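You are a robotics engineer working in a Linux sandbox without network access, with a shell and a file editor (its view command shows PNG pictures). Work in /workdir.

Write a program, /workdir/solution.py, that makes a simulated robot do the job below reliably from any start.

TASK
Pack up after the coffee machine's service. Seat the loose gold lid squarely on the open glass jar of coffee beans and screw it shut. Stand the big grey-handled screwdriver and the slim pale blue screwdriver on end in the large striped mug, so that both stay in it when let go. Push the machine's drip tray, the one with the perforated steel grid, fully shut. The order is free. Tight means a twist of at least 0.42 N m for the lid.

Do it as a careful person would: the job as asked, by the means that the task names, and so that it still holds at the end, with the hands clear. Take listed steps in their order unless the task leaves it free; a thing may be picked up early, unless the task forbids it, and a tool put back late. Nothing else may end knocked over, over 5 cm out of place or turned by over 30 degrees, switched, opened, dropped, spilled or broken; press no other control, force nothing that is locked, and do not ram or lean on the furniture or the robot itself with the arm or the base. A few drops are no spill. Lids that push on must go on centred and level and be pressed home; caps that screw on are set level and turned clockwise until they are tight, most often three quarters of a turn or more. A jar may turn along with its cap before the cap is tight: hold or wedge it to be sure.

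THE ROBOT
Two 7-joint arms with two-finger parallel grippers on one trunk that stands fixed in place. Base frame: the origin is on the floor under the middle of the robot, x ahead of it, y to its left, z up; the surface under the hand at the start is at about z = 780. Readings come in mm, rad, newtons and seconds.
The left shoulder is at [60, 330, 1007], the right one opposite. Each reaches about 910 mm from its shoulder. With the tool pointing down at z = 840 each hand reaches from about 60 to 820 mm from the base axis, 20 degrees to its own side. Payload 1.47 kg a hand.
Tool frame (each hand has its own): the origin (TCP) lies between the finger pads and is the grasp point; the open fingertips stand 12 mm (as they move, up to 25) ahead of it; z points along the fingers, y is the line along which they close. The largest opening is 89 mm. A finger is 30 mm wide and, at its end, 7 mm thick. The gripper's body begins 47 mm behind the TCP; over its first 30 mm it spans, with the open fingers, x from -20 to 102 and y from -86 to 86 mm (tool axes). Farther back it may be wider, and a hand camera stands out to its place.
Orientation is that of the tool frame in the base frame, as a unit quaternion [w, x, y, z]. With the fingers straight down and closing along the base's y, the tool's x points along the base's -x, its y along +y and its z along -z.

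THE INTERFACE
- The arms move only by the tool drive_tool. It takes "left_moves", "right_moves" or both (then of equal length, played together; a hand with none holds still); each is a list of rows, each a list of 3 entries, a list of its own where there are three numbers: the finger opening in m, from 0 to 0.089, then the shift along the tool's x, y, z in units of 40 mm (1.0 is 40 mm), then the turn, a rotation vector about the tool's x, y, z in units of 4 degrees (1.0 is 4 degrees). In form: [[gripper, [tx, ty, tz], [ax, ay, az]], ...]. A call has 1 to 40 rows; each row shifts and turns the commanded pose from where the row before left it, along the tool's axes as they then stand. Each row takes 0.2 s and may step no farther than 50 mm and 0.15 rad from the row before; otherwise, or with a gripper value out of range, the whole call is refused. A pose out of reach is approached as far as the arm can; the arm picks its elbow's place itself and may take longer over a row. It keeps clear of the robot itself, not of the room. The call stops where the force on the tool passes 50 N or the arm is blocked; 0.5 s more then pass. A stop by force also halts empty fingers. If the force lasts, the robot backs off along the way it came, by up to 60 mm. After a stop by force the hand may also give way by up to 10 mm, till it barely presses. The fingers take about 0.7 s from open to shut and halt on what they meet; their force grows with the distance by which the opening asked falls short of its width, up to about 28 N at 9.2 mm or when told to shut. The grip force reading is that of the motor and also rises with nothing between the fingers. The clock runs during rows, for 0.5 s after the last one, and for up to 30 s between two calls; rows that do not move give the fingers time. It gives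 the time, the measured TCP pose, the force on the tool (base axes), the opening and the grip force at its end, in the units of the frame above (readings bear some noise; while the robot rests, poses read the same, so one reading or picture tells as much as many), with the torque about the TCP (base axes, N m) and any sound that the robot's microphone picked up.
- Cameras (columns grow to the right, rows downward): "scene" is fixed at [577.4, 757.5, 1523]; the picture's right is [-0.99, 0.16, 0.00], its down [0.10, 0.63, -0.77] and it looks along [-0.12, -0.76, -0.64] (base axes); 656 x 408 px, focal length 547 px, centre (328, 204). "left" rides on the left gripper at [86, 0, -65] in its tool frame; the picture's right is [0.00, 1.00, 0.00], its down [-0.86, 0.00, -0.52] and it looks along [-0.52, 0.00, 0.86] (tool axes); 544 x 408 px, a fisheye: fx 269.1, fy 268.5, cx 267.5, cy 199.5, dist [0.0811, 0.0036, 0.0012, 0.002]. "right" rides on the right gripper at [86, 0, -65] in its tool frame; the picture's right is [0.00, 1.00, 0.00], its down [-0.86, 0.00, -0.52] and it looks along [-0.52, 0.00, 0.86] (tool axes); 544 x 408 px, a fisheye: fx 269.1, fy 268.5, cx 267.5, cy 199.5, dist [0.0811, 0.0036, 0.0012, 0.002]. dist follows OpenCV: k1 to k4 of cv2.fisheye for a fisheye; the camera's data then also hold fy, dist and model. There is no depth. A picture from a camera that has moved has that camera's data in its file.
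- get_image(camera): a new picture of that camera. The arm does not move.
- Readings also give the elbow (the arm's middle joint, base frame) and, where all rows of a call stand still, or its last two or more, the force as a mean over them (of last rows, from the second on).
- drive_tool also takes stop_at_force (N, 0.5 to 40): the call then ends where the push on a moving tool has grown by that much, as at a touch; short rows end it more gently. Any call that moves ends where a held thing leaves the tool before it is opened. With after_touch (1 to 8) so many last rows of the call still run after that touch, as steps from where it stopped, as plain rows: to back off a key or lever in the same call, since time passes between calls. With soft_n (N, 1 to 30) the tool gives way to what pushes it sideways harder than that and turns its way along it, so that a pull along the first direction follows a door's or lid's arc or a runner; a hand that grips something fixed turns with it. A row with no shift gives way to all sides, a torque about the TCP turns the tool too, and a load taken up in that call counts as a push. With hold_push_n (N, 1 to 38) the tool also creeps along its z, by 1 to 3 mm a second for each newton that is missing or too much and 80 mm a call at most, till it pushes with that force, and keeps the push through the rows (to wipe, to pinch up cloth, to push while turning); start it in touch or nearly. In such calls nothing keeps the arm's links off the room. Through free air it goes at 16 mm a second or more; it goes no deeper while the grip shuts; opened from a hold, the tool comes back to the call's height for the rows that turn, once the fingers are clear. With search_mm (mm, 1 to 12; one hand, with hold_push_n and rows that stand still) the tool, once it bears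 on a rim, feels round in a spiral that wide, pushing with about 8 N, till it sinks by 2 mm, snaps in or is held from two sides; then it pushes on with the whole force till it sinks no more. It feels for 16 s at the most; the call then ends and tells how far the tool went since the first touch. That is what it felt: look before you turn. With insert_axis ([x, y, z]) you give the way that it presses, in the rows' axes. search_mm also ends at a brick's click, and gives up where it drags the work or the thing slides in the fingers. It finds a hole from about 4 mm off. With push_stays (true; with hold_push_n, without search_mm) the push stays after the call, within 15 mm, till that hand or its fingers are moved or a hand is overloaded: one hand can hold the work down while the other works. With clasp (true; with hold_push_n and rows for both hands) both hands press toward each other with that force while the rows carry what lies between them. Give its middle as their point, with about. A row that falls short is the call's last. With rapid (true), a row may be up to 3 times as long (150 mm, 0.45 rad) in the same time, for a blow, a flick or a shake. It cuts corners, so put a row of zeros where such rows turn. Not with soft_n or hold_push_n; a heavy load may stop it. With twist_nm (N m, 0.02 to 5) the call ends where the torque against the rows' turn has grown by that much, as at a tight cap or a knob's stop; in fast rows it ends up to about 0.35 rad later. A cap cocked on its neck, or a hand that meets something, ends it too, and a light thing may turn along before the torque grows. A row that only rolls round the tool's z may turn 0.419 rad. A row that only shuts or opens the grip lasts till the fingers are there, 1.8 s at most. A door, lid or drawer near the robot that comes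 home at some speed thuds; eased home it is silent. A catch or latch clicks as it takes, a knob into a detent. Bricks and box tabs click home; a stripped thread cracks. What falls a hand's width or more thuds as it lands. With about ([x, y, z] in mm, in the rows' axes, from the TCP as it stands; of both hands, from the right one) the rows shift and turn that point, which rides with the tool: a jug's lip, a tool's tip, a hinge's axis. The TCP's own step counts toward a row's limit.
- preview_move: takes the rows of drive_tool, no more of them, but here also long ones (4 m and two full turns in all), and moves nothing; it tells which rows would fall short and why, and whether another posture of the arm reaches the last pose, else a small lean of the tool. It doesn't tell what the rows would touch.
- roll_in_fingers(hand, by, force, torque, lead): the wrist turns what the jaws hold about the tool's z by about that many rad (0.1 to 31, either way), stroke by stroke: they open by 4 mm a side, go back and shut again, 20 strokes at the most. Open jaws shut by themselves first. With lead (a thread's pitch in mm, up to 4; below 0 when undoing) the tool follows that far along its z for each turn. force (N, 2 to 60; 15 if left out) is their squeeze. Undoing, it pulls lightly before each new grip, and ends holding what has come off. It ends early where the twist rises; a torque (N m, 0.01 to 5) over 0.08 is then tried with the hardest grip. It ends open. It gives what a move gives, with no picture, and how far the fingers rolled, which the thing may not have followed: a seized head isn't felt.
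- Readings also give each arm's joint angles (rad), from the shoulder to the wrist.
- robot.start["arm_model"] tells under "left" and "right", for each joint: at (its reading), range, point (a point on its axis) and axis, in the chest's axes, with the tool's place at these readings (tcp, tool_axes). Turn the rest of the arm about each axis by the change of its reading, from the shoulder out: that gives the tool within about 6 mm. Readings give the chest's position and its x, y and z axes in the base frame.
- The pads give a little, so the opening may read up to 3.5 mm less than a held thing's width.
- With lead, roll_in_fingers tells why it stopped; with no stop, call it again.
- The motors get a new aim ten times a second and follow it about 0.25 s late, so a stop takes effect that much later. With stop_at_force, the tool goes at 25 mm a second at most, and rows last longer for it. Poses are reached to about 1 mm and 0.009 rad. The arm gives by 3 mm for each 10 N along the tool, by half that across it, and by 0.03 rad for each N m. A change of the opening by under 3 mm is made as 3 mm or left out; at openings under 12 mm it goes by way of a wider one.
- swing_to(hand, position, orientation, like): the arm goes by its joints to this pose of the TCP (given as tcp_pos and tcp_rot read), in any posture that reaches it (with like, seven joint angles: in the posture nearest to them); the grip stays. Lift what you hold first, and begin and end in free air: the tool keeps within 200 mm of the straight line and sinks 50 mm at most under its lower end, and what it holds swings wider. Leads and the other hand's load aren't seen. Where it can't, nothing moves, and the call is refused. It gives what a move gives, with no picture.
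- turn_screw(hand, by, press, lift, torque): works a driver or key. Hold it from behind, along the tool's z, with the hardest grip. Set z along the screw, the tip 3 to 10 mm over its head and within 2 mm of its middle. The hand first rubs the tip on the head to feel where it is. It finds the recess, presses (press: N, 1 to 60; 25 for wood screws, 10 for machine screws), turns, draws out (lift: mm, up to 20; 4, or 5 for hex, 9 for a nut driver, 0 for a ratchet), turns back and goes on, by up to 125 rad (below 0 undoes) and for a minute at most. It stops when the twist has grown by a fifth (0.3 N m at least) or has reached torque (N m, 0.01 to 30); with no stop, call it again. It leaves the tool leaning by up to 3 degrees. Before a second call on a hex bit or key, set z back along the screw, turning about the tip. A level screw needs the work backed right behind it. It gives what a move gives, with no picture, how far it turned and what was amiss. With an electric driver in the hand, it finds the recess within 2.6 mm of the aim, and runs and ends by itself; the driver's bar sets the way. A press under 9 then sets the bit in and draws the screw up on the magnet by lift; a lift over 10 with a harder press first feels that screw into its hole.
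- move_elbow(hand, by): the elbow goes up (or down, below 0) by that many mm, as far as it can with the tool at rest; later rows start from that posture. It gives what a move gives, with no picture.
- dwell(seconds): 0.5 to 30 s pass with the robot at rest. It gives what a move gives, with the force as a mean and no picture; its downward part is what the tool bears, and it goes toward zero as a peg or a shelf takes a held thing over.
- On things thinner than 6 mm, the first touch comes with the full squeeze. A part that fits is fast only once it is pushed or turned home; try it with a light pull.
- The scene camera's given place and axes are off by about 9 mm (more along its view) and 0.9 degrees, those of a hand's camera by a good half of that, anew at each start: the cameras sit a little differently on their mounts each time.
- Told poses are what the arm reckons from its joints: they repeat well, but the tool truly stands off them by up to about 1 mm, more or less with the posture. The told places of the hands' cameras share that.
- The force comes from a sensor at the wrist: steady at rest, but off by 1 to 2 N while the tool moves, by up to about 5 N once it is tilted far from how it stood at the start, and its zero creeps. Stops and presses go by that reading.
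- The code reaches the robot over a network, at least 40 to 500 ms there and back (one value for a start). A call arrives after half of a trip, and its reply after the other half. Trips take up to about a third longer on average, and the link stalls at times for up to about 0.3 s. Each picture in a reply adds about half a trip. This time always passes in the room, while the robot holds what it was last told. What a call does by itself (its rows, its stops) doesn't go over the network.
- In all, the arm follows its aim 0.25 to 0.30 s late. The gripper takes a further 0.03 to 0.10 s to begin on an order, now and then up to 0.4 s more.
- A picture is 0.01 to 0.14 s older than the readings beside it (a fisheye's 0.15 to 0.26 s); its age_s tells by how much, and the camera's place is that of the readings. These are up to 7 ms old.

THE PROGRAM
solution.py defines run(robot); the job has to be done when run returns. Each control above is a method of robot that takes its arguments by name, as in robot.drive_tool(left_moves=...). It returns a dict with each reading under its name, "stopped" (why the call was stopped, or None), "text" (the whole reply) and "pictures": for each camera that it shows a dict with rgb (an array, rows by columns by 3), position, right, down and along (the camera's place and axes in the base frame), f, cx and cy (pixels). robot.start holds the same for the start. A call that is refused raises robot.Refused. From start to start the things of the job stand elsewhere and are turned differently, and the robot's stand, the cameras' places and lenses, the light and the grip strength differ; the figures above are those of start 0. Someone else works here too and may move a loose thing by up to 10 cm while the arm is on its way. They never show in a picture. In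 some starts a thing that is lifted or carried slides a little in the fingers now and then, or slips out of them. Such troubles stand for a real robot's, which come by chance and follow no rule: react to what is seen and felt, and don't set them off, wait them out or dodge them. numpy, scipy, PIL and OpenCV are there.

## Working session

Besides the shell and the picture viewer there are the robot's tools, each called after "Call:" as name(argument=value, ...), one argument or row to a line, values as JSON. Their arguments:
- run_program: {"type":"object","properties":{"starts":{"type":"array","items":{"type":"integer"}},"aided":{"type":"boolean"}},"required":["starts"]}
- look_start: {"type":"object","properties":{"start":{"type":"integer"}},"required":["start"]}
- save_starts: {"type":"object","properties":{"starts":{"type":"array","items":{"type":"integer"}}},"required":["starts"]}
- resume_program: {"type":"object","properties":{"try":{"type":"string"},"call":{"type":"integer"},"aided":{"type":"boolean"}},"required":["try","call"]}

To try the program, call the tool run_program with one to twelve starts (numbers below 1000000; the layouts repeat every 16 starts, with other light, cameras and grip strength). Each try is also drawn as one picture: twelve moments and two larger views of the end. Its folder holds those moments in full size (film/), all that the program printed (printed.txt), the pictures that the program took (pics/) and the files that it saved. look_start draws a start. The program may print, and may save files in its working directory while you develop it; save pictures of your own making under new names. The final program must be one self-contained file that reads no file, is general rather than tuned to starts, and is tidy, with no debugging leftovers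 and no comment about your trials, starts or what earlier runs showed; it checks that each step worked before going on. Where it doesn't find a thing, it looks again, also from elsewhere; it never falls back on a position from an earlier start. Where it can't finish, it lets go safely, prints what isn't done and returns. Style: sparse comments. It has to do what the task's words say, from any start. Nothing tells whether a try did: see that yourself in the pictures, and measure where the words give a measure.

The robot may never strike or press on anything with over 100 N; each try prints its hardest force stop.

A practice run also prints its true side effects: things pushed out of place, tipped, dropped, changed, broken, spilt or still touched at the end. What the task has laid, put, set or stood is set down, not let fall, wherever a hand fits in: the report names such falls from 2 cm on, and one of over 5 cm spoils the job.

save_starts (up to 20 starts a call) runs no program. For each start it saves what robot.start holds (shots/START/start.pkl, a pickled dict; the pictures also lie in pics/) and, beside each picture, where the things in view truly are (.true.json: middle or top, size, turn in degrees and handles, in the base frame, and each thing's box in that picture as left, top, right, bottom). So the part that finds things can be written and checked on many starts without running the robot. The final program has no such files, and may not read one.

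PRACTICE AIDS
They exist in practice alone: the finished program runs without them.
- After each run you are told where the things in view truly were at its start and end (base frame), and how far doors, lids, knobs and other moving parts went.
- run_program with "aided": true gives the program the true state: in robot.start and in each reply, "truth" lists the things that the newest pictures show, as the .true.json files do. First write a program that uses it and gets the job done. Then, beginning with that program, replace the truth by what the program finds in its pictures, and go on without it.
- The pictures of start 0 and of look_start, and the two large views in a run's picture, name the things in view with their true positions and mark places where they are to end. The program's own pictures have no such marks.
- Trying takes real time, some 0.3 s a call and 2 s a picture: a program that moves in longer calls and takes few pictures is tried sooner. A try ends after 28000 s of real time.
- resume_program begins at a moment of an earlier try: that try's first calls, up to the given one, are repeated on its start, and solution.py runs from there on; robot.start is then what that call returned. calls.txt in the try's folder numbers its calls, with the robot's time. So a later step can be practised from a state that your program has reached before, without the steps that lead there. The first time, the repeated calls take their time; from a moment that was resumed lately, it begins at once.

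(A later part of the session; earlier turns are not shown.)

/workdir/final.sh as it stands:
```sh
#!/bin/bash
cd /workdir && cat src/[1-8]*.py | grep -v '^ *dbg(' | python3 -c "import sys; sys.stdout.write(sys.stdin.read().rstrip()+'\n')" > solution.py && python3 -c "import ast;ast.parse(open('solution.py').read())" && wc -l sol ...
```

```bash
cd /workdir && python3 dev/sm.py 033; grep -h "# cast" runs/033*/log.txt; grep "twist" runs/033_start7082/log.txt | tail -9 | cut -c1-220; grep "push_tray" runs/033_start7082/log.txt | cut -c1-260 | sed -n 4,8p
```

```text
== 033_start5161 surveys 1 cal [' 0.36 1327']
   lid:.99,1.0,1.0,.93,.93 jar:.84,.79 mug:.85,.82,.78,.79,.74 tray:.95,.94 blue:.91,.93,.94 grey:.82,.92,.93
   seat ['0.85'] turn ['263.83 0.66'] floor ['1.96', '4.19'] stand ['0.74', '0.78', '0.68']
== 033_start5212 surveys 1 cal [' 0.32 1127']
   lid:.95,1.0,1.0,.95,.99 jar:.75,.78 mug:.87,.83,.73,.78,.66 tray:1.0,.94 blue:.89,.85,.84 grey:.83,.93,.86
   seat ['-0.2'] turn ['262.15 0.62'] floor ['0.89', '2.21'] stand ['0.68', '0.62', '0.8']
== 033_start6064 surveys 1 cal [' 0.52 1265']
   lid:.97,1.0,1.0,.98,.98 jar:.81,.86 mug:.85,.85,.78,.8,.72 tray:.96,.97 blue:.93,.91,.93 grey:.85,.92,.9
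   seat ['0.34'] turn ['261.59 0.64'] floor ['2.6', '4.69'] stand ['0.75', '0.78', '0.65']
== 033_start7015 surveys 1 cal [' 0.27 1149']
   lid:.98,1.0,1.0,.92,.85 jar:.84,.86 mug:.85,.83,.79,.78,.74 tray:1.0,.8 blue:.93,.91,.92 grey:.86,.91,.9
   seat ['0.08'] turn ['262.64 0.66'] floor ['2.04', '4.16'] stand ['0.78', '0.8', '0.66']
== 033_start7031 surveys 1 cal [' 0.33 1059']
   lid:.98,1.0,1.0,.93,.94 jar:.75,.83 mug:.84,.83,.78,.8,.7 tray:1.0,.87 blue:.9,.82,.85 grey:.81,.83,.85
   seat ['0.06'] turn ['261.92 0.65'] floor ['3.07', '4.5'] stand ['0.7', '0.63', '0.67']
== 033_start7082 surveys 1 cal [' 0.56 1252']
   lid:.99,1.0,1.0,.94,.94 jar:.6,.86 mug:.83,.83,.74,.79,.72 tray:1.0,.84 blue:.83,.78,.83 grey:.73,.86,.79
   seat ['-0.1'] turn ['261.59 0.63'] floor ['2.98', '5.1'] stand ['0.7', '0.74', '0.64']
   # cast 1.0 [0.0, 0.009999999776482582, 0.019999999552965164]
   # cast 1.94 [0.0, -0.019999999552965164, -0.0]
   # cast 1.0 [0.0, -0.009999999776482582, 0.11999999731779099]
   # cast 1.0 [0.0, -0.0, 0.029999999329447746]
   # cast 1.0 [0.0, 0.009999999776482582, -0.029999999329447746]
   # cast 1.0 [0.0, 0.009999999776482582, -0.07000000029802322]
62 122.0 twist/clasp_lid/grip l [497.3, 407.5, 907.8] F [0.0, 0.1, 0.0] T [-0.01, 0.0, 0.01] gap 69.8 27.5 e 339 j7 1.997
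63 124.4 close_jar/screw_lid/twist l [497.3, 407.5, 907.4] F [-0.7, 0.9, 1.0] T [-0.08, -0.07, -0.26] gap 69.8 27.8 e 339 j7 1.332 stopped in row 9 (left hand): the torque grew by the amount asked; the commanded pose is 
64 125.6 close_jar/screw_lid/twist l [497.4, 407.6, 907.4] F [0.5, 0.4, 0.6] T [-0.05, 0.05, 0.31] gap 69.8 27.9 e 339 j7 1.302
65 126.9 close_jar/screw_lid/twist l [497.5, 407.6, 907.4] F [0.6, 0.0, 0.1] T [-0.03, 0.04, 0.37] gap 69.8 28.1 e 339 j7 1.265
66 128.2 close_jar/screw_lid/twist l [497.6, 407.7, 907.3] F [0.9, -0.5, 0.2] T [0.03, 0.06, 0.44] gap 69.8 27.7 e 339 j7 1.22
67 129.4 close_jar/screw_lid/twist l [497.6, 407.7, 907.3] F [0.5, -0.3, 0.3] T [0.01, 0.05, 0.48] gap 69.8 27.4 e 339 j7 1.18
68 130.6 close_jar/screw_lid/twist l [497.7, 407.7, 907.3] F [0.4, -0.3, 0.0] T [-0.03, -0.03, 0.58] gap 69.8 27.6 e 339 j7 1.134
69 131.9 close_jar/screw_lid/twist l [497.7, 407.7, 907.3] F [0.2, -0.4, 0.1] T [0.01, 0.03, 0.63] gap 69.8 27.6 e 339 j7 1.098
70 133.1 screw_lid/twist/grip l [497.7, 407.7, 907.3] F [0.3, 0.4, 0.1] T [-0.06, 0.05, 0.0] gap 82.4 0.0 e 339 j7 1.08
6 14.3 shut_tray/push_tray/feel r [405.4, -200.9, 820.5] F [-2.7, 1.0, 0.9] T [-0.07, 0.02, -0.05] gap 0.0 22.5 e -335 j7 -1.881
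7 22.2 shut_tray/push_tray/feel r [483.6, -197.1, 821.3] F [-2.3, 0.4, 0.7] T [-0.11, -0.07, -0.07] gap 0.0 22.3 e -314 j7 -2.15 heard: click stopped in row 37 (right hand): the force on the tool changed by as much as was asked; the commanded pose now 
8 23.5 shut_tray/push_tray r [459.5, -199.0, 820.9] F [0.0, 0.7, 0.1] T [-0.09, 0.0, -0.06] gap 0.0 22.6 e -320 j7 -2.002
9 24.7 shut_tray/push_tray r [439.3, -199.9, 820.4] F [-0.3, 0.9, 0.3] T [-0.12, -0.03, -0.06] gap 0.0 22.2 e -325 j7 -1.934
10 27.0 shut_tray/push_tray r [372.4, -201.1, 1010.0] F [0.0, 0.3, 0.0] T [-0.06, 0.0, 0.0] gap 88.9 0.1 e -403 j7 -2.663
```

```bash
cd /workdir && ./final.sh && cp solution.py dev/final_v2.py && md5sum solution.py && grep -n "dbg\|pickle\|truth\|open(\|FAULT" solution.py; grep -n "#" solution.py | grep -v "# ----" | cut -c1-150; tail -22 solution.py
```

```text
1495 solution.py
dce9f5dc6fe7d4cbcc64000ccf08bba5  solution.py
422:# profile: (distance from the butt, radius); neck: where the handle ends; grip: where it is taken
490:# Each of the following takes many poses of a thing and gives evidence for each of them.
734:    # where the tip stands, and where the handle passes the height of rise; the shaft has to rest on the rim
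748:# Boxes round the machine's body, spout and tray, from the foot of the shut tray's front.
795:            # the handle may point any way, so its reach counts for less
826:# x, y, azimuth and tilt of the left hand's looks over the bench
828:# postures of the right arm: hand down; hand level, wrist clear of the bench; hand facing the left one
835:# parts: clouds of points on the thing; point, axis: the lid's top or the butt; all in the tool frame
            if self.attempt(step, *arguments):
                return True
            self.attempt(self.back_off)
            if failures % 2 == 0:
                self.attempt(self.start_afresh)
        return False


def run(robot):
    job = Job(robot)
    undone = []
    if not job.persist(4, job.shut_tray):
        undone.append("the drip tray is not shut")
    job.persist(2, job.survey, LID, JAR, MUG, BLUE.name, GREY.name)
    if not job.persist(8, job.close_jar):
        undone.append("the jar is not screwed shut")
    for driver in (BLUE, GREY) * 2:
        job.persist(4, job.stand_driver, driver)
    for driver in (BLUE, GREY):
        if driver.name not in job.room.stood or driver.name in job.doubtful:
            undone.append(f"the {driver.name} was not seen standing in the mug")
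    print("not done: " + "; ".join(undone) if undone else "all done")
```

Call:
run_program(
  starts=[90001,90138,90275,90412,90549,90686],
)

```text
start 90001: the program ran to its end; ended at 248 s after 129 calls; force stops 0; side effects: none; picture: runs/034_start90001/film.png
truly, at the start (base frame, mm): bean jar middle [551.0, 151.0, 839.0], turned 24.0 degrees; grey screwdriver middle [849.0, 170.0, 791.0], turned -178.0 degrees; striped mug middle [636.0, -9.0, 825.0], turned -149.0 degrees; blue screwdriver middle [738.0, 144.0, 787.0], turned -172.0 degrees; drip tray middle [603.0, -213.0, 805.0], slid to 115.0 (shut 0.0, open 230.0); cup size dial middle [618.0, -125.0, 1056.0], turned to 0.0 degrees (shut 0.0, open 120.0); power key middle [616.0, -178.0, 1053.0], slid to -0.0 (shut 0.0, open 2.0); coffee key middle [615.0, -206.0, 1053.0], slid to -0.0 (shut 0.0, open 2.0); rinse key middle [616.0, -234.0, 1053.0], slid to -0.0 (shut 0.0, open 2.0); lid middle [430.0, 170.0, 787.0], turned 180.0 degrees; aroma dial middle [618.0, -285.0, 1053.0], turned to 0.0 degrees (shut 0.0, open 120.0); coffee spout middle [592.0, -206.0, 927.0], slid to 0.0 (shut 0.0, open 12.0); rail bracket middle [691.0, -268.0, 1057.0], slid to 0.0 (shut 0.0, open 8.0); drip grid middle [510.0, -199.0, 813.0], turned 180.0 degrees
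truly, at the end (base frame, mm): bean jar middle [550.0, 152.0, 839.0], turned 24.0 degrees; grey screwdriver middle [684.0, 0.0, 873.0], turned -18.0 degrees; striped mug middle [636.0, -9.0, 825.0], turned -149.0 degrees; blue screwdriver middle [647.0, -3.0, 838.0], turned -117.0 degrees; drip tray middle [718.0, -213.0, 805.0], slid to -0.0 (shut 0.0, open 230.0); cup size dial middle [618.0, -125.0, 1056.0], turned to 0.0 degrees (shut 0.0, open 120.0); lid middle [550.0, 152.0, 894.0], turned -110.0 degrees; coffee spout middle [592.0, -206.0, 926.0], slid to 0.1 (shut 0.0, open 12.0); flat brush middle [709.0, 73.0, 784.0], turned -170.0 degrees; rail bracket middle [691.0, -268.0, 1057.0], slid to -0.0 (shut 0.0, open 8.0); coffee machine middle [794.0, -199.0, 942.0], turned 180.0 degrees; old outlet valve middle [846.0, 16.0, 798.0], turned 180.0 degrees; brew unit middle [752.0, -252.0, 945.0], turned 180.0 degrees; torch switch middle [713.0, 285.0, 816.0], slid to -0.0 (shut 0.0, open 6.0); drip grid middle [625.0, -199.0, 813.0], turned 180.0 degrees; pocket torch middle [722.0, 288.0, 797.0], turned 20.0 degrees
truly, parts that move: drip tray slides from 0 (shut) to 230 (open) mm: 115 at the start, -0 to 115 on the way, -0 at the end; cup size dial turns from 0 (shut) to 120 (open) degrees: 0 at the start, 0 to 0 on the way, 0 at the end; power key slides from 0 (shut) to 2 (open) mm: -0 at the start, -0 to -0 on the way, -0 at the end; coffee key slides from 0 (shut) to 2 (open) mm: -0 at the start, -0 to -0 on the way, -0 at the end; rinse key slides from 0 (shut) to 2 (open) mm: -0 at the start, -0 to -0 on the way, -0 at the end; aroma dial turns from 0 (shut) to 120 (open) degrees: 0 at the start, 0 to 0 on the way, 0 at the end; coffee spout slides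 from 0 (shut) to 12 (open) mm: 0 at the start, 0 to 0.1 on the way, 0.1 at the end; rail bracket slides from 0 (shut) to 8 (open) mm: 0 at the start, 0 to 0 on the way, -0 at the end
all done

start 90138: the program ran to its end; ended at 225 s after 125 calls; force stops 0; side effects: none; picture: runs/034_start90138/film.png
truly, at the start (base frame, mm): bean jar middle [498.0, 406.0, 839.0], turned 179.0 degrees; grey screwdriver middle [799.0, 170.0, 791.0], turned -178.0 degrees; striped mug middle [586.0, -9.0, 825.0], turned -149.0 degrees; blue screwdriver middle [688.0, 144.0, 787.0], turned -172.0 degrees; drip tray middle [553.0, -213.0, 805.0], slid to 115.0 (shut 0.0, open 230.0); cup size dial middle [568.0, -125.0, 1056.0], turned to 0.0 degrees (shut 0.0, open 120.0); power key middle [566.0, -178.0, 1053.0], slid to -0.0 (shut 0.0, open 2.0); coffee key middle [565.0, -206.0, 1053.0], slid to -0.0 (shut 0.0, open 2.0); rinse key middle [566.0, -234.0, 1053.0], slid to -0.0 (shut 0.0, open 2.0); aroma dial middle [568.0, -285.0, 1053.0], turned to 0.0 degrees (shut 0.0, open 120.0); coffee spout middle [542.0, -206.0, 927.0], slid to 0.0 (shut 0.0, open 12.0); rail bracket middle [641.0, -268.0, 1057.0], slid to 0.0 (shut 0.0, open 8.0); lid middle [380.0, 170.0, 787.0], turned 180.0 degrees; drip grid middle [460.0, -199.0, 813.0], turned 180.0 degrees; brew unit middle [702.0, -252.0, 945.0], turned 180.0 degrees; grounds box middle [590.0, -224.0, 833.0], turned 180.0 degrees
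truly, at the end (base frame, mm): bean jar middle [496.0, 407.0, 839.0], turned 179.0 degrees; grey screwdriver middle [630.0, 15.0, 873.0], turned 8.0 degrees; striped mug middle [586.0, -9.0, 825.0], turned -149.0 degrees; blue screwdriver middle [606.0, -1.0, 839.0], turned -50.0 degrees; drip tray middle [668.0, -213.0, 805.0], slid to -0.0 (shut 0.0, open 230.0); cup size dial middle [568.0, -125.0, 1056.0], turned to 0.0 degrees (shut 0.0, open 120.0); coffee spout middle [542.0, -206.0, 926.0], slid to 0.1 (shut 0.0, open 12.0); rail bracket middle [641.0, -268.0, 1057.0], slid to 0.0 (shut 0.0, open 8.0); coffee machine middle [744.0, -199.0, 942.0], turned 180.0 degrees; flat brush middle [659.0, 73.0, 784.0], turned -170.0 degrees; brew unit middle [702.0, -252.0, 945.0], turned 180.0 degrees; drip grid middle [575.0, -199.0, 813.0], turned 180.0 degrees; service door middle [697.0, -301.0, 957.0], turned to 0.0 degrees (shut 0.0, open 100.0); old outlet valve middle [796.0, 16.0, 798.0], turned 180.0 degrees; grounds box middle [705.0, -224.0, 833.0], turned 180.0 degrees; bottle hopper middle [871.0, -250.0, 1113.0], turned 180.0 degrees
truly, parts that move: drip tray slides from 0 (shut) to 230 (open) mm: 115 at the start, -0 to 115 on the way, -0 at the end; cup size dial turns from 0 (shut) to 120 (open) degrees: 0 at the start, 0 to 0 on the way, 0 at the end; power key slides from 0 (shut) to 2 (open) mm: -0 at the start, -0 to -0 on the way, -0 at the end; coffee key slides from 0 (shut) to 2 (open) mm: -0 at the start, -0 to -0 on the way, -0 at the end; rinse key slides from 0 (shut) to 2 (open) mm: -0 at the start, -0 to -0 on the way, -0 at the end; aroma dial turns from 0 (shut) to 120 (open) degrees: 0 at the start, 0 to 0 on the way, 0 at the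 end; coffee spout slides from 0 (shut) to 12 (open) mm: 0 at the start, 0 to 0.1 on the way, 0.1 at the end; rail bracket slides from 0 (shut) to 8 (open) mm: 0 at the start, 0 to 0 on the way, 0 at the end
all done

start 90275: the program ran to its end; ended at 253 s after 132 calls; force stops 0; side effects: none; picture: runs/034_start90275/film.png
truly, at the start (base frame, mm): bean jar middle [416.0, 428.0, 839.0], turned -69.0 degrees; grey screwdriver middle [749.0, 170.0, 791.0], turned -178.0 degrees; striped mug middle [536.0, -9.0, 825.0], turned -149.0 degrees; blue screwdriver middle [638.0, 144.0, 787.0], turned -172.0 degrees; drip tray middle [503.0, -212.0, 805.0], slid to 115.0 (shut 0.0, open 230.0); cup size dial middle [518.0, -125.0, 1056.0], turned to 0.0 degrees (shut 0.0, open 120.0); power key middle [516.0, -178.0, 1053.0], slid to -0.0 (shut 0.0, open 2.0); coffee key middle [515.0, -206.0, 1053.0], slid to -0.0 (shut 0.0, open 2.0); rinse key middle [516.0, -234.0, 1053.0], slid to -0.0 (shut 0.0, open 2.0); coffee spout middle [492.0, -206.0, 927.0], slid to 0.0 (shut 0.0, open 12.0); aroma dial middle [518.0, -285.0, 1053.0], turned to 0.0 degrees (shut 0.0, open 120.0); rail bracket middle [591.0, -268.0, 1057.0], slid to 0.0 (shut 0.0, open 8.0); drip grid middle [410.0, -199.0, 813.0], turned 180.0 degrees; lid middle [330.0, 170.0, 787.0], turned 180.0 degrees; torch switch middle [613.0, 285.0, 816.0], slid to -0.0 (shut 0.0, open 6.0); grounds box middle [540.0, -224.0, 833.0], turned 180.0 degrees
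truly, at the end (base frame, mm): bean jar middle [414.0, 428.0, 839.0], turned -69.0 degrees; grey screwdriver middle [580.0, 16.0, 874.0], turned 10.0 degrees; striped mug middle [536.0, -9.0, 825.0], turned -149.0 degrees; blue screwdriver middle [556.0, 1.0, 838.0], turned -50.0 degrees; drip tray middle [618.0, -213.0, 805.0], slid to -0.0 (shut 0.0, open 230.0); cup size dial middle [518.0, -125.0, 1056.0], turned to 0.0 degrees (shut 0.0, open 120.0); power key middle [516.0, -178.0, 1053.0], slid to -0.0 (shut 0.0, open 2.0); coffee key middle [515.0, -206.0, 1053.0], slid to -0.0 (shut 0.0, open 2.0); rinse key middle [516.0, -234.0, 1053.0], slid to -0.0 (shut 0.0, open 2.0); coffee spout middle [492.0, -206.0, 926.0], slid to 0.1 (shut 0.0, open 12.0); rail bracket middle [591.0, -268.0, 1057.0], slid to 0.0 (shut 0.0, open 8.0); flat brush middle [609.0, 73.0, 784.0], turned -170.0 degrees; coffee machine middle [694.0, -199.0, 942.0], turned 180.0 degrees; drip grid middle [525.0, -199.0, 813.0], turned 180.0 degrees; old outlet valve middle [746.0, 16.0, 798.0], turned 180.0 degrees; brew unit middle [652.0, -252.0, 945.0], turned 180.0 degrees
truly, parts that move: drip tray slides from 0 (shut) to 230 (open) mm: 115 at the start, -0 to 115 on the way, -0 at the end; cup size dial turns from 0 (shut) to 120 (open) degrees: 0 at the start, 0 to 0 on the way, 0 at the end; power key slides from 0 (shut) to 2 (open) mm: -0 at the start, -0 to -0 on the way, -0 at the end; coffee key slides from 0 (shut) to 2 (open) mm: -0 at the start, -0 to -0 on the way, -0 at the end; rinse key slides from 0 (shut) to 2 (open) mm: -0 at the start, -0 to -0 on the way, -0 at the end; coffee spout slides from 0 (shut) to 12 (open) mm: 0 at the start, 0 to 0.1 on the way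, 0.1 at the end; aroma dial turns from 0 (shut) to 120 (open) degrees: 0 at the start, 0 to 0 on the way, 0 at the end; rail bracket slides from 0 (shut) to 8 (open) mm: 0 at the start, 0 to 0 on the way, 0 at the end
all done

start 90412: the program ran to its end; ended at 245 s after 129 calls; force stops 0; side effects: none; picture: runs/034_start90412/film.png
truly, at the start (base frame, mm): bean jar middle [444.0, 348.0, 839.0], turned 91.0 degrees; grey screwdriver middle [799.0, 170.0, 791.0], turned -178.0 degrees; striped mug middle [586.0, -9.0, 825.0], turned -149.0 degrees; blue screwdriver middle [688.0, 144.0, 787.0], turned -172.0 degrees; drip tray middle [553.0, -213.0, 805.0], slid to 115.0 (shut 0.0, open 230.0); cup size dial middle [568.0, -125.0, 1056.0], turned to 0.0 degrees (shut 0.0, open 120.0); power key middle [566.0, -178.0, 1053.0], slid to -0.0 (shut 0.0, open 2.0); coffee key middle [565.0, -206.0, 1053.0], slid to -0.0 (shut 0.0, open 2.0); rinse key middle [566.0, -234.0, 1053.0], slid to -0.0 (shut 0.0, open 2.0); aroma dial middle [568.0, -285.0, 1053.0], turned to 0.0 degrees (shut 0.0, open 120.0); coffee spout middle [542.0, -206.0, 927.0], slid to 0.0 (shut 0.0, open 12.0); rail bracket middle [641.0, -268.0, 1057.0], slid to 0.0 (shut 0.0, open 8.0); drip grid middle [460.0, -199.0, 813.0], turned 180.0 degrees; lid middle [380.0, 170.0, 787.0], turned 180.0 degrees; grounds box middle [590.0, -224.0, 833.0], turned 180.0 degrees; brew unit middle [702.0, -252.0, 945.0], turned 180.0 degrees
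truly, at the end (base frame, mm): bean jar middle [442.0, 349.0, 839.0], turned 92.0 degrees; grey screwdriver middle [633.0, 4.0, 872.0], turned -3.0 degrees; striped mug middle [586.0, -9.0, 825.0], turned -149.0 degrees; blue screwdriver middle [605.0, -6.0, 839.0], turned -78.0 degrees; drip tray middle [668.0, -213.0, 805.0], slid to -0.0 (shut 0.0, open 230.0); cup size dial middle [568.0, -125.0, 1056.0], turned to 0.0 degrees (shut 0.0, open 120.0); coffee spout middle [542.0, -206.0, 926.0], slid to 0.1 (shut 0.0, open 12.0); flat brush middle [659.0, 73.0, 784.0], turned -170.0 degrees; front rail screw middle [630.0, -262.0, 1055.0], turned to 0.0 degrees (shut 0.0, open 720.0); coffee machine middle [744.0, -199.0, 942.0], turned 180.0 degrees; rail bracket middle [641.0, -268.0, 1057.0], slid to -0.0 (shut 0.0, open 8.0); old outlet valve middle [796.0, 16.0, 798.0], turned 180.0 degrees; brew unit middle [702.0, -252.0, 945.0], turned 180.0 degrees; drip grid middle [575.0, -199.0, 813.0], turned 180.0 degrees; torch switch middle [663.0, 285.0, 816.0], slid to -0.0 (shut 0.0, open 6.0); syringe middle [833.0, 117.0, 788.0], turned -41.0 degrees
truly, parts that move: drip tray slides from 0 (shut) to 230 (open) mm: 115 at the start, -0 to 115 on the way, -0 at the end; cup size dial turns from 0 (shut) to 120 (open) degrees: 0 at the start, 0 to 0 on the way, 0 at the end; power key slides from 0 (shut) to 2 (open) mm: -0 at the start, -0 to -0 on the way, -0 at the end; coffee key slides from 0 (shut) to 2 (open) mm: -0 at the start, -0 to -0 on the way, -0 at the end; rinse key slides from 0 (shut) to 2 (open) mm: -0 at the start, -0 to -0 on the way, -0 at the end; aroma dial turns from 0 (shut) to 120 (open) degrees: 0 at the start, 0 to 0 on the way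, 0 at the end; coffee spout slides from 0 (shut) to 12 (open) mm: 0 at the start, 0 to 0.1 on the way, 0.1 at the end; rail bracket slides from 0 (shut) to 8 (open) mm: 0 at the start, 0 to 0 on the way, -0 at the end
all done

start 90549: the program ran to its end; ended at 269 s after 128 calls; force stops 0; side effects: none; picture: runs/034_start90549/film.png
truly, at the start (base frame, mm): bean jar middle [307.0, 271.0, 839.0], turned -162.0 degrees; grey screwdriver middle [799.0, 170.0, 791.0], turned -178.0 degrees; striped mug middle [586.0, -9.0, 825.0], turned -149.0 degrees; blue screwdriver middle [688.0, 144.0, 787.0], turned -172.0 degrees; drip tray middle [553.0, -213.0, 805.0], slid to 115.0 (shut 0.0, open 230.0); cup size dial middle [568.0, -125.0, 1056.0], turned to 0.0 degrees (shut 0.0, open 120.0); power key middle [566.0, -178.0, 1053.0], slid to -0.0 (shut 0.0, open 2.0); coffee key middle [565.0, -206.0, 1053.0], slid to -0.0 (shut 0.0, open 2.0); rinse key middle [566.0, -234.0, 1053.0], slid to -0.0 (shut 0.0, open 2.0); aroma dial middle [568.0, -285.0, 1053.0], turned to 0.0 degrees (shut 0.0, open 120.0); coffee spout middle [542.0, -206.0, 927.0], slid to 0.0 (shut 0.0, open 12.0); rail bracket middle [641.0, -268.0, 1057.0], slid to 0.0 (shut 0.0, open 8.0); drip grid middle [460.0, -199.0, 813.0], turned 180.0 degrees; lid middle [380.0, 170.0, 787.0], turned 180.0 degrees; grounds box middle [590.0, -224.0, 833.0], turned 180.0 degrees; brew unit middle [702.0, -252.0, 945.0], turned 180.0 degrees
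truly, at the end (base frame, mm): bean jar middle [310.0, 271.0, 839.0], turned -165.0 degrees; grey screwdriver middle [630.0, 14.0, 873.0], turned 15.0 degrees; striped mug middle [586.0, -9.0, 825.0], turned -149.0 degrees; blue screwdriver middle [607.0, -3.0, 839.0], turned -47.0 degrees; drip tray middle [668.0, -213.0, 805.0], slid to -0.0 (shut 0.0, open 230.0); cup size dial middle [568.0, -125.0, 1056.0], turned to 0.0 degrees (shut 0.0, open 120.0); power key middle [566.0, -178.0, 1053.0], slid to -0.0 (shut 0.0, open 2.0); coffee key middle [565.0, -206.0, 1053.0], slid to -0.0 (shut 0.0, open 2.0); rinse key middle [566.0, -234.0, 1053.0], slid to -0.0 (shut 0.0, open 2.0); coffee spout middle [542.0, -206.0, 926.0], slid to 0.1 (shut 0.0, open 12.0); aroma dial middle [568.0, -285.0, 1053.0], turned to 0.0 degrees (shut 0.0, open 120.0); coffee machine middle [744.0, -199.0, 942.0], turned 180.0 degrees; flat brush middle [659.0, 73.0, 784.0], turned -170.0 degrees; brew unit middle [702.0, -252.0, 945.0], turned 180.0 degrees; drip grid middle [575.0, -199.0, 813.0], turned 180.0 degrees; service door middle [697.0, -301.0, 957.0], turned to 0.0 degrees (shut 0.0, open 100.0)
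truly, parts that move: drip tray slides from 0 (shut) to 230 (open) mm: 115 at the start, -0 to 115 on the way, -0 at the end; cup size dial turns from 0 (shut) to 120 (open) degrees: 0 at the start, 0 to 0 on the way, 0 at the end; power key slides from 0 (shut) to 2 (open) mm: -0 at the start, -0 to -0 on the way, -0 at the end; coffee key slides from 0 (shut) to 2 (open) mm: -0 at the start, -0 to -0 on the way, -0 at the end; rinse key slides from 0 (shut) to 2 (open) mm: -0 at the start, -0 to -0 on the way, -0 at the end; aroma dial turns from 0 (shut) to 120 (open) degrees: 0 at the start, 0 to 0 on the way, 0 at the end; coffee spout slides from 0 (shut) to 12 (open) mm: 0 at the start, 0 to 0.1 on the way, 0.1 at the end; rail bracket slides from 0 (shut) to 8 (open) mm: 0 at the start, 0 to 0 on the way, -0 at the end
all done

start 90686: the program ran to its end; ended at 275 s after 132 calls; force stops 0; side effects: none; picture: runs/034_start90686/film.png
truly, at the start (base frame, mm): bean jar middle [428.0, 345.0, 839.0], turned -56.0 degrees; grey screwdriver middle [799.0, 120.0, 791.0], turned -178.0 degrees; striped mug middle [586.0, -59.0, 825.0], turned -149.0 degrees; blue screwdriver middle [688.0, 94.0, 787.0], turned -172.0 degrees; drip tray middle [553.0, -263.0, 805.0], slid to 115.0 (shut 0.0, open 230.0); cup size dial middle [568.0, -175.0, 1056.0], turned to 0.0 degrees (shut 0.0, open 120.0); power key middle [566.0, -228.0, 1053.0], slid to -0.0 (shut 0.0, open 2.0); coffee spout middle [542.0, -256.0, 927.0], slid to 0.0 (shut 0.0, open 12.0); aroma dial middle [568.0, -335.0, 1053.0], turned to 0.0 degrees (shut 0.0, open 120.0); drip grid middle [460.0, -249.0, 813.0], turned 180.0 degrees; rail bracket middle [641.0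, -318.0, 1057.0], slid to 0.0 (shut 0.0, open 8.0); lid middle [380.0, 120.0, 787.0], turned 180.0 degrees; grounds box middle [590.0, -274.0, 833.0], turned 180.0 degrees; brew unit middle [702.0, -302.0, 945.0], turned 180.0 degrees; flat brush middle [659.0, 23.0, 784.0], turned -170.0 degrees; service door middle [697.0, -351.0, 957.0], turned to 0.0 degrees (shut 0.0, open 100.0)
truly, at the end (base frame, mm): bean jar middle [426.0, 347.0, 839.0], turned -54.0 degrees; grey screwdriver middle [626.0, -29.0, 873.0], turned 22.0 degrees; striped mug middle [586.0, -59.0, 825.0], turned -149.0 degrees; blue screwdriver middle [611.0, -47.0, 839.0], turned -54.0 degrees; drip tray middle [668.0, -263.0, 805.0], slid to -0.0 (shut 0.0, open 230.0); cup size dial middle [568.0, -175.0, 1056.0], turned to 0.0 degrees (shut 0.0, open 120.0); coffee spout middle [542.0, -256.0, 926.0], slid to 0.1 (shut 0.0, open 12.0); flat brush middle [659.0, 23.0, 784.0], turned -170.0 degrees; rail bracket middle [641.0, -318.0, 1057.0], slid to -0.0 (shut 0.0, open 8.0); coffee machine middle [744.0, -249.0, 942.0], turned 180.0 degrees; brew unit middle [702.0, -302.0, 945.0], turned 180.0 degrees; old outlet valve middle [796.0, -34.0, 798.0], turned 180.0 degrees; drip grid middle [575.0, -249.0, 813.0], turned 180.0 degrees; torch switch middle [663.0, 235.0, 816.0], slid to -0.0 (shut 0.0, open 6.0); pocket torch middle [672.0, 239.0, 797.0], turned 20.0 degrees; service door middle [697.0, -351.0, 957.0], turned to 0.0 degrees (shut 0.0, open 100.0)
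truly, parts that move: drip tray slides from 0 (shut) to 230 (open) mm: 115 at the start, -0 to 115 on the way, -0 at the end; cup size dial turns from 0 (shut) to 120 (open) degrees: 0 at the start, 0 to 0 on the way, 0 at the end; power key slides from 0 (shut) to 2 (open) mm: -0 at the start, -0 to -0 on the way, -0 at the end; coffee spout slides from 0 (shut) to 12 (open) mm: 0 at the start, 0 to 0.1 on the way, 0.1 at the end; aroma dial turns from 0 (shut) to 120 (open) degrees: 0 at the start, 0 to 0 on the way, 0 at the end; rail bracket slides from 0 (shut) to 8 (open) mm: 0 at the start, 0 to 0 on the way, -0 at the end; service door turns from 0 (shut) to 100 (open) degrees: 0 at the start, 0 to 0 on the way, 0 at the end; torch switch slides from 0 (shut) to 6 (open) mm: -0 at the start, -0 to -0 on the way, -0 at the end
all done
```

```bash
cd /workdir && md5sum solution.py dev/final_v2.py && wc -l solution.py && ls runs | tail -5
```

```text
dce9f5dc6fe7d4cbcc64000ccf08bba5  solution.py
dce9f5dc6fe7d4cbcc64000ccf08bba5  dev/final_v2.py
1495 solution.py
034_start90138
034_start90275
034_start90412
034_start90549
034_start90686
```

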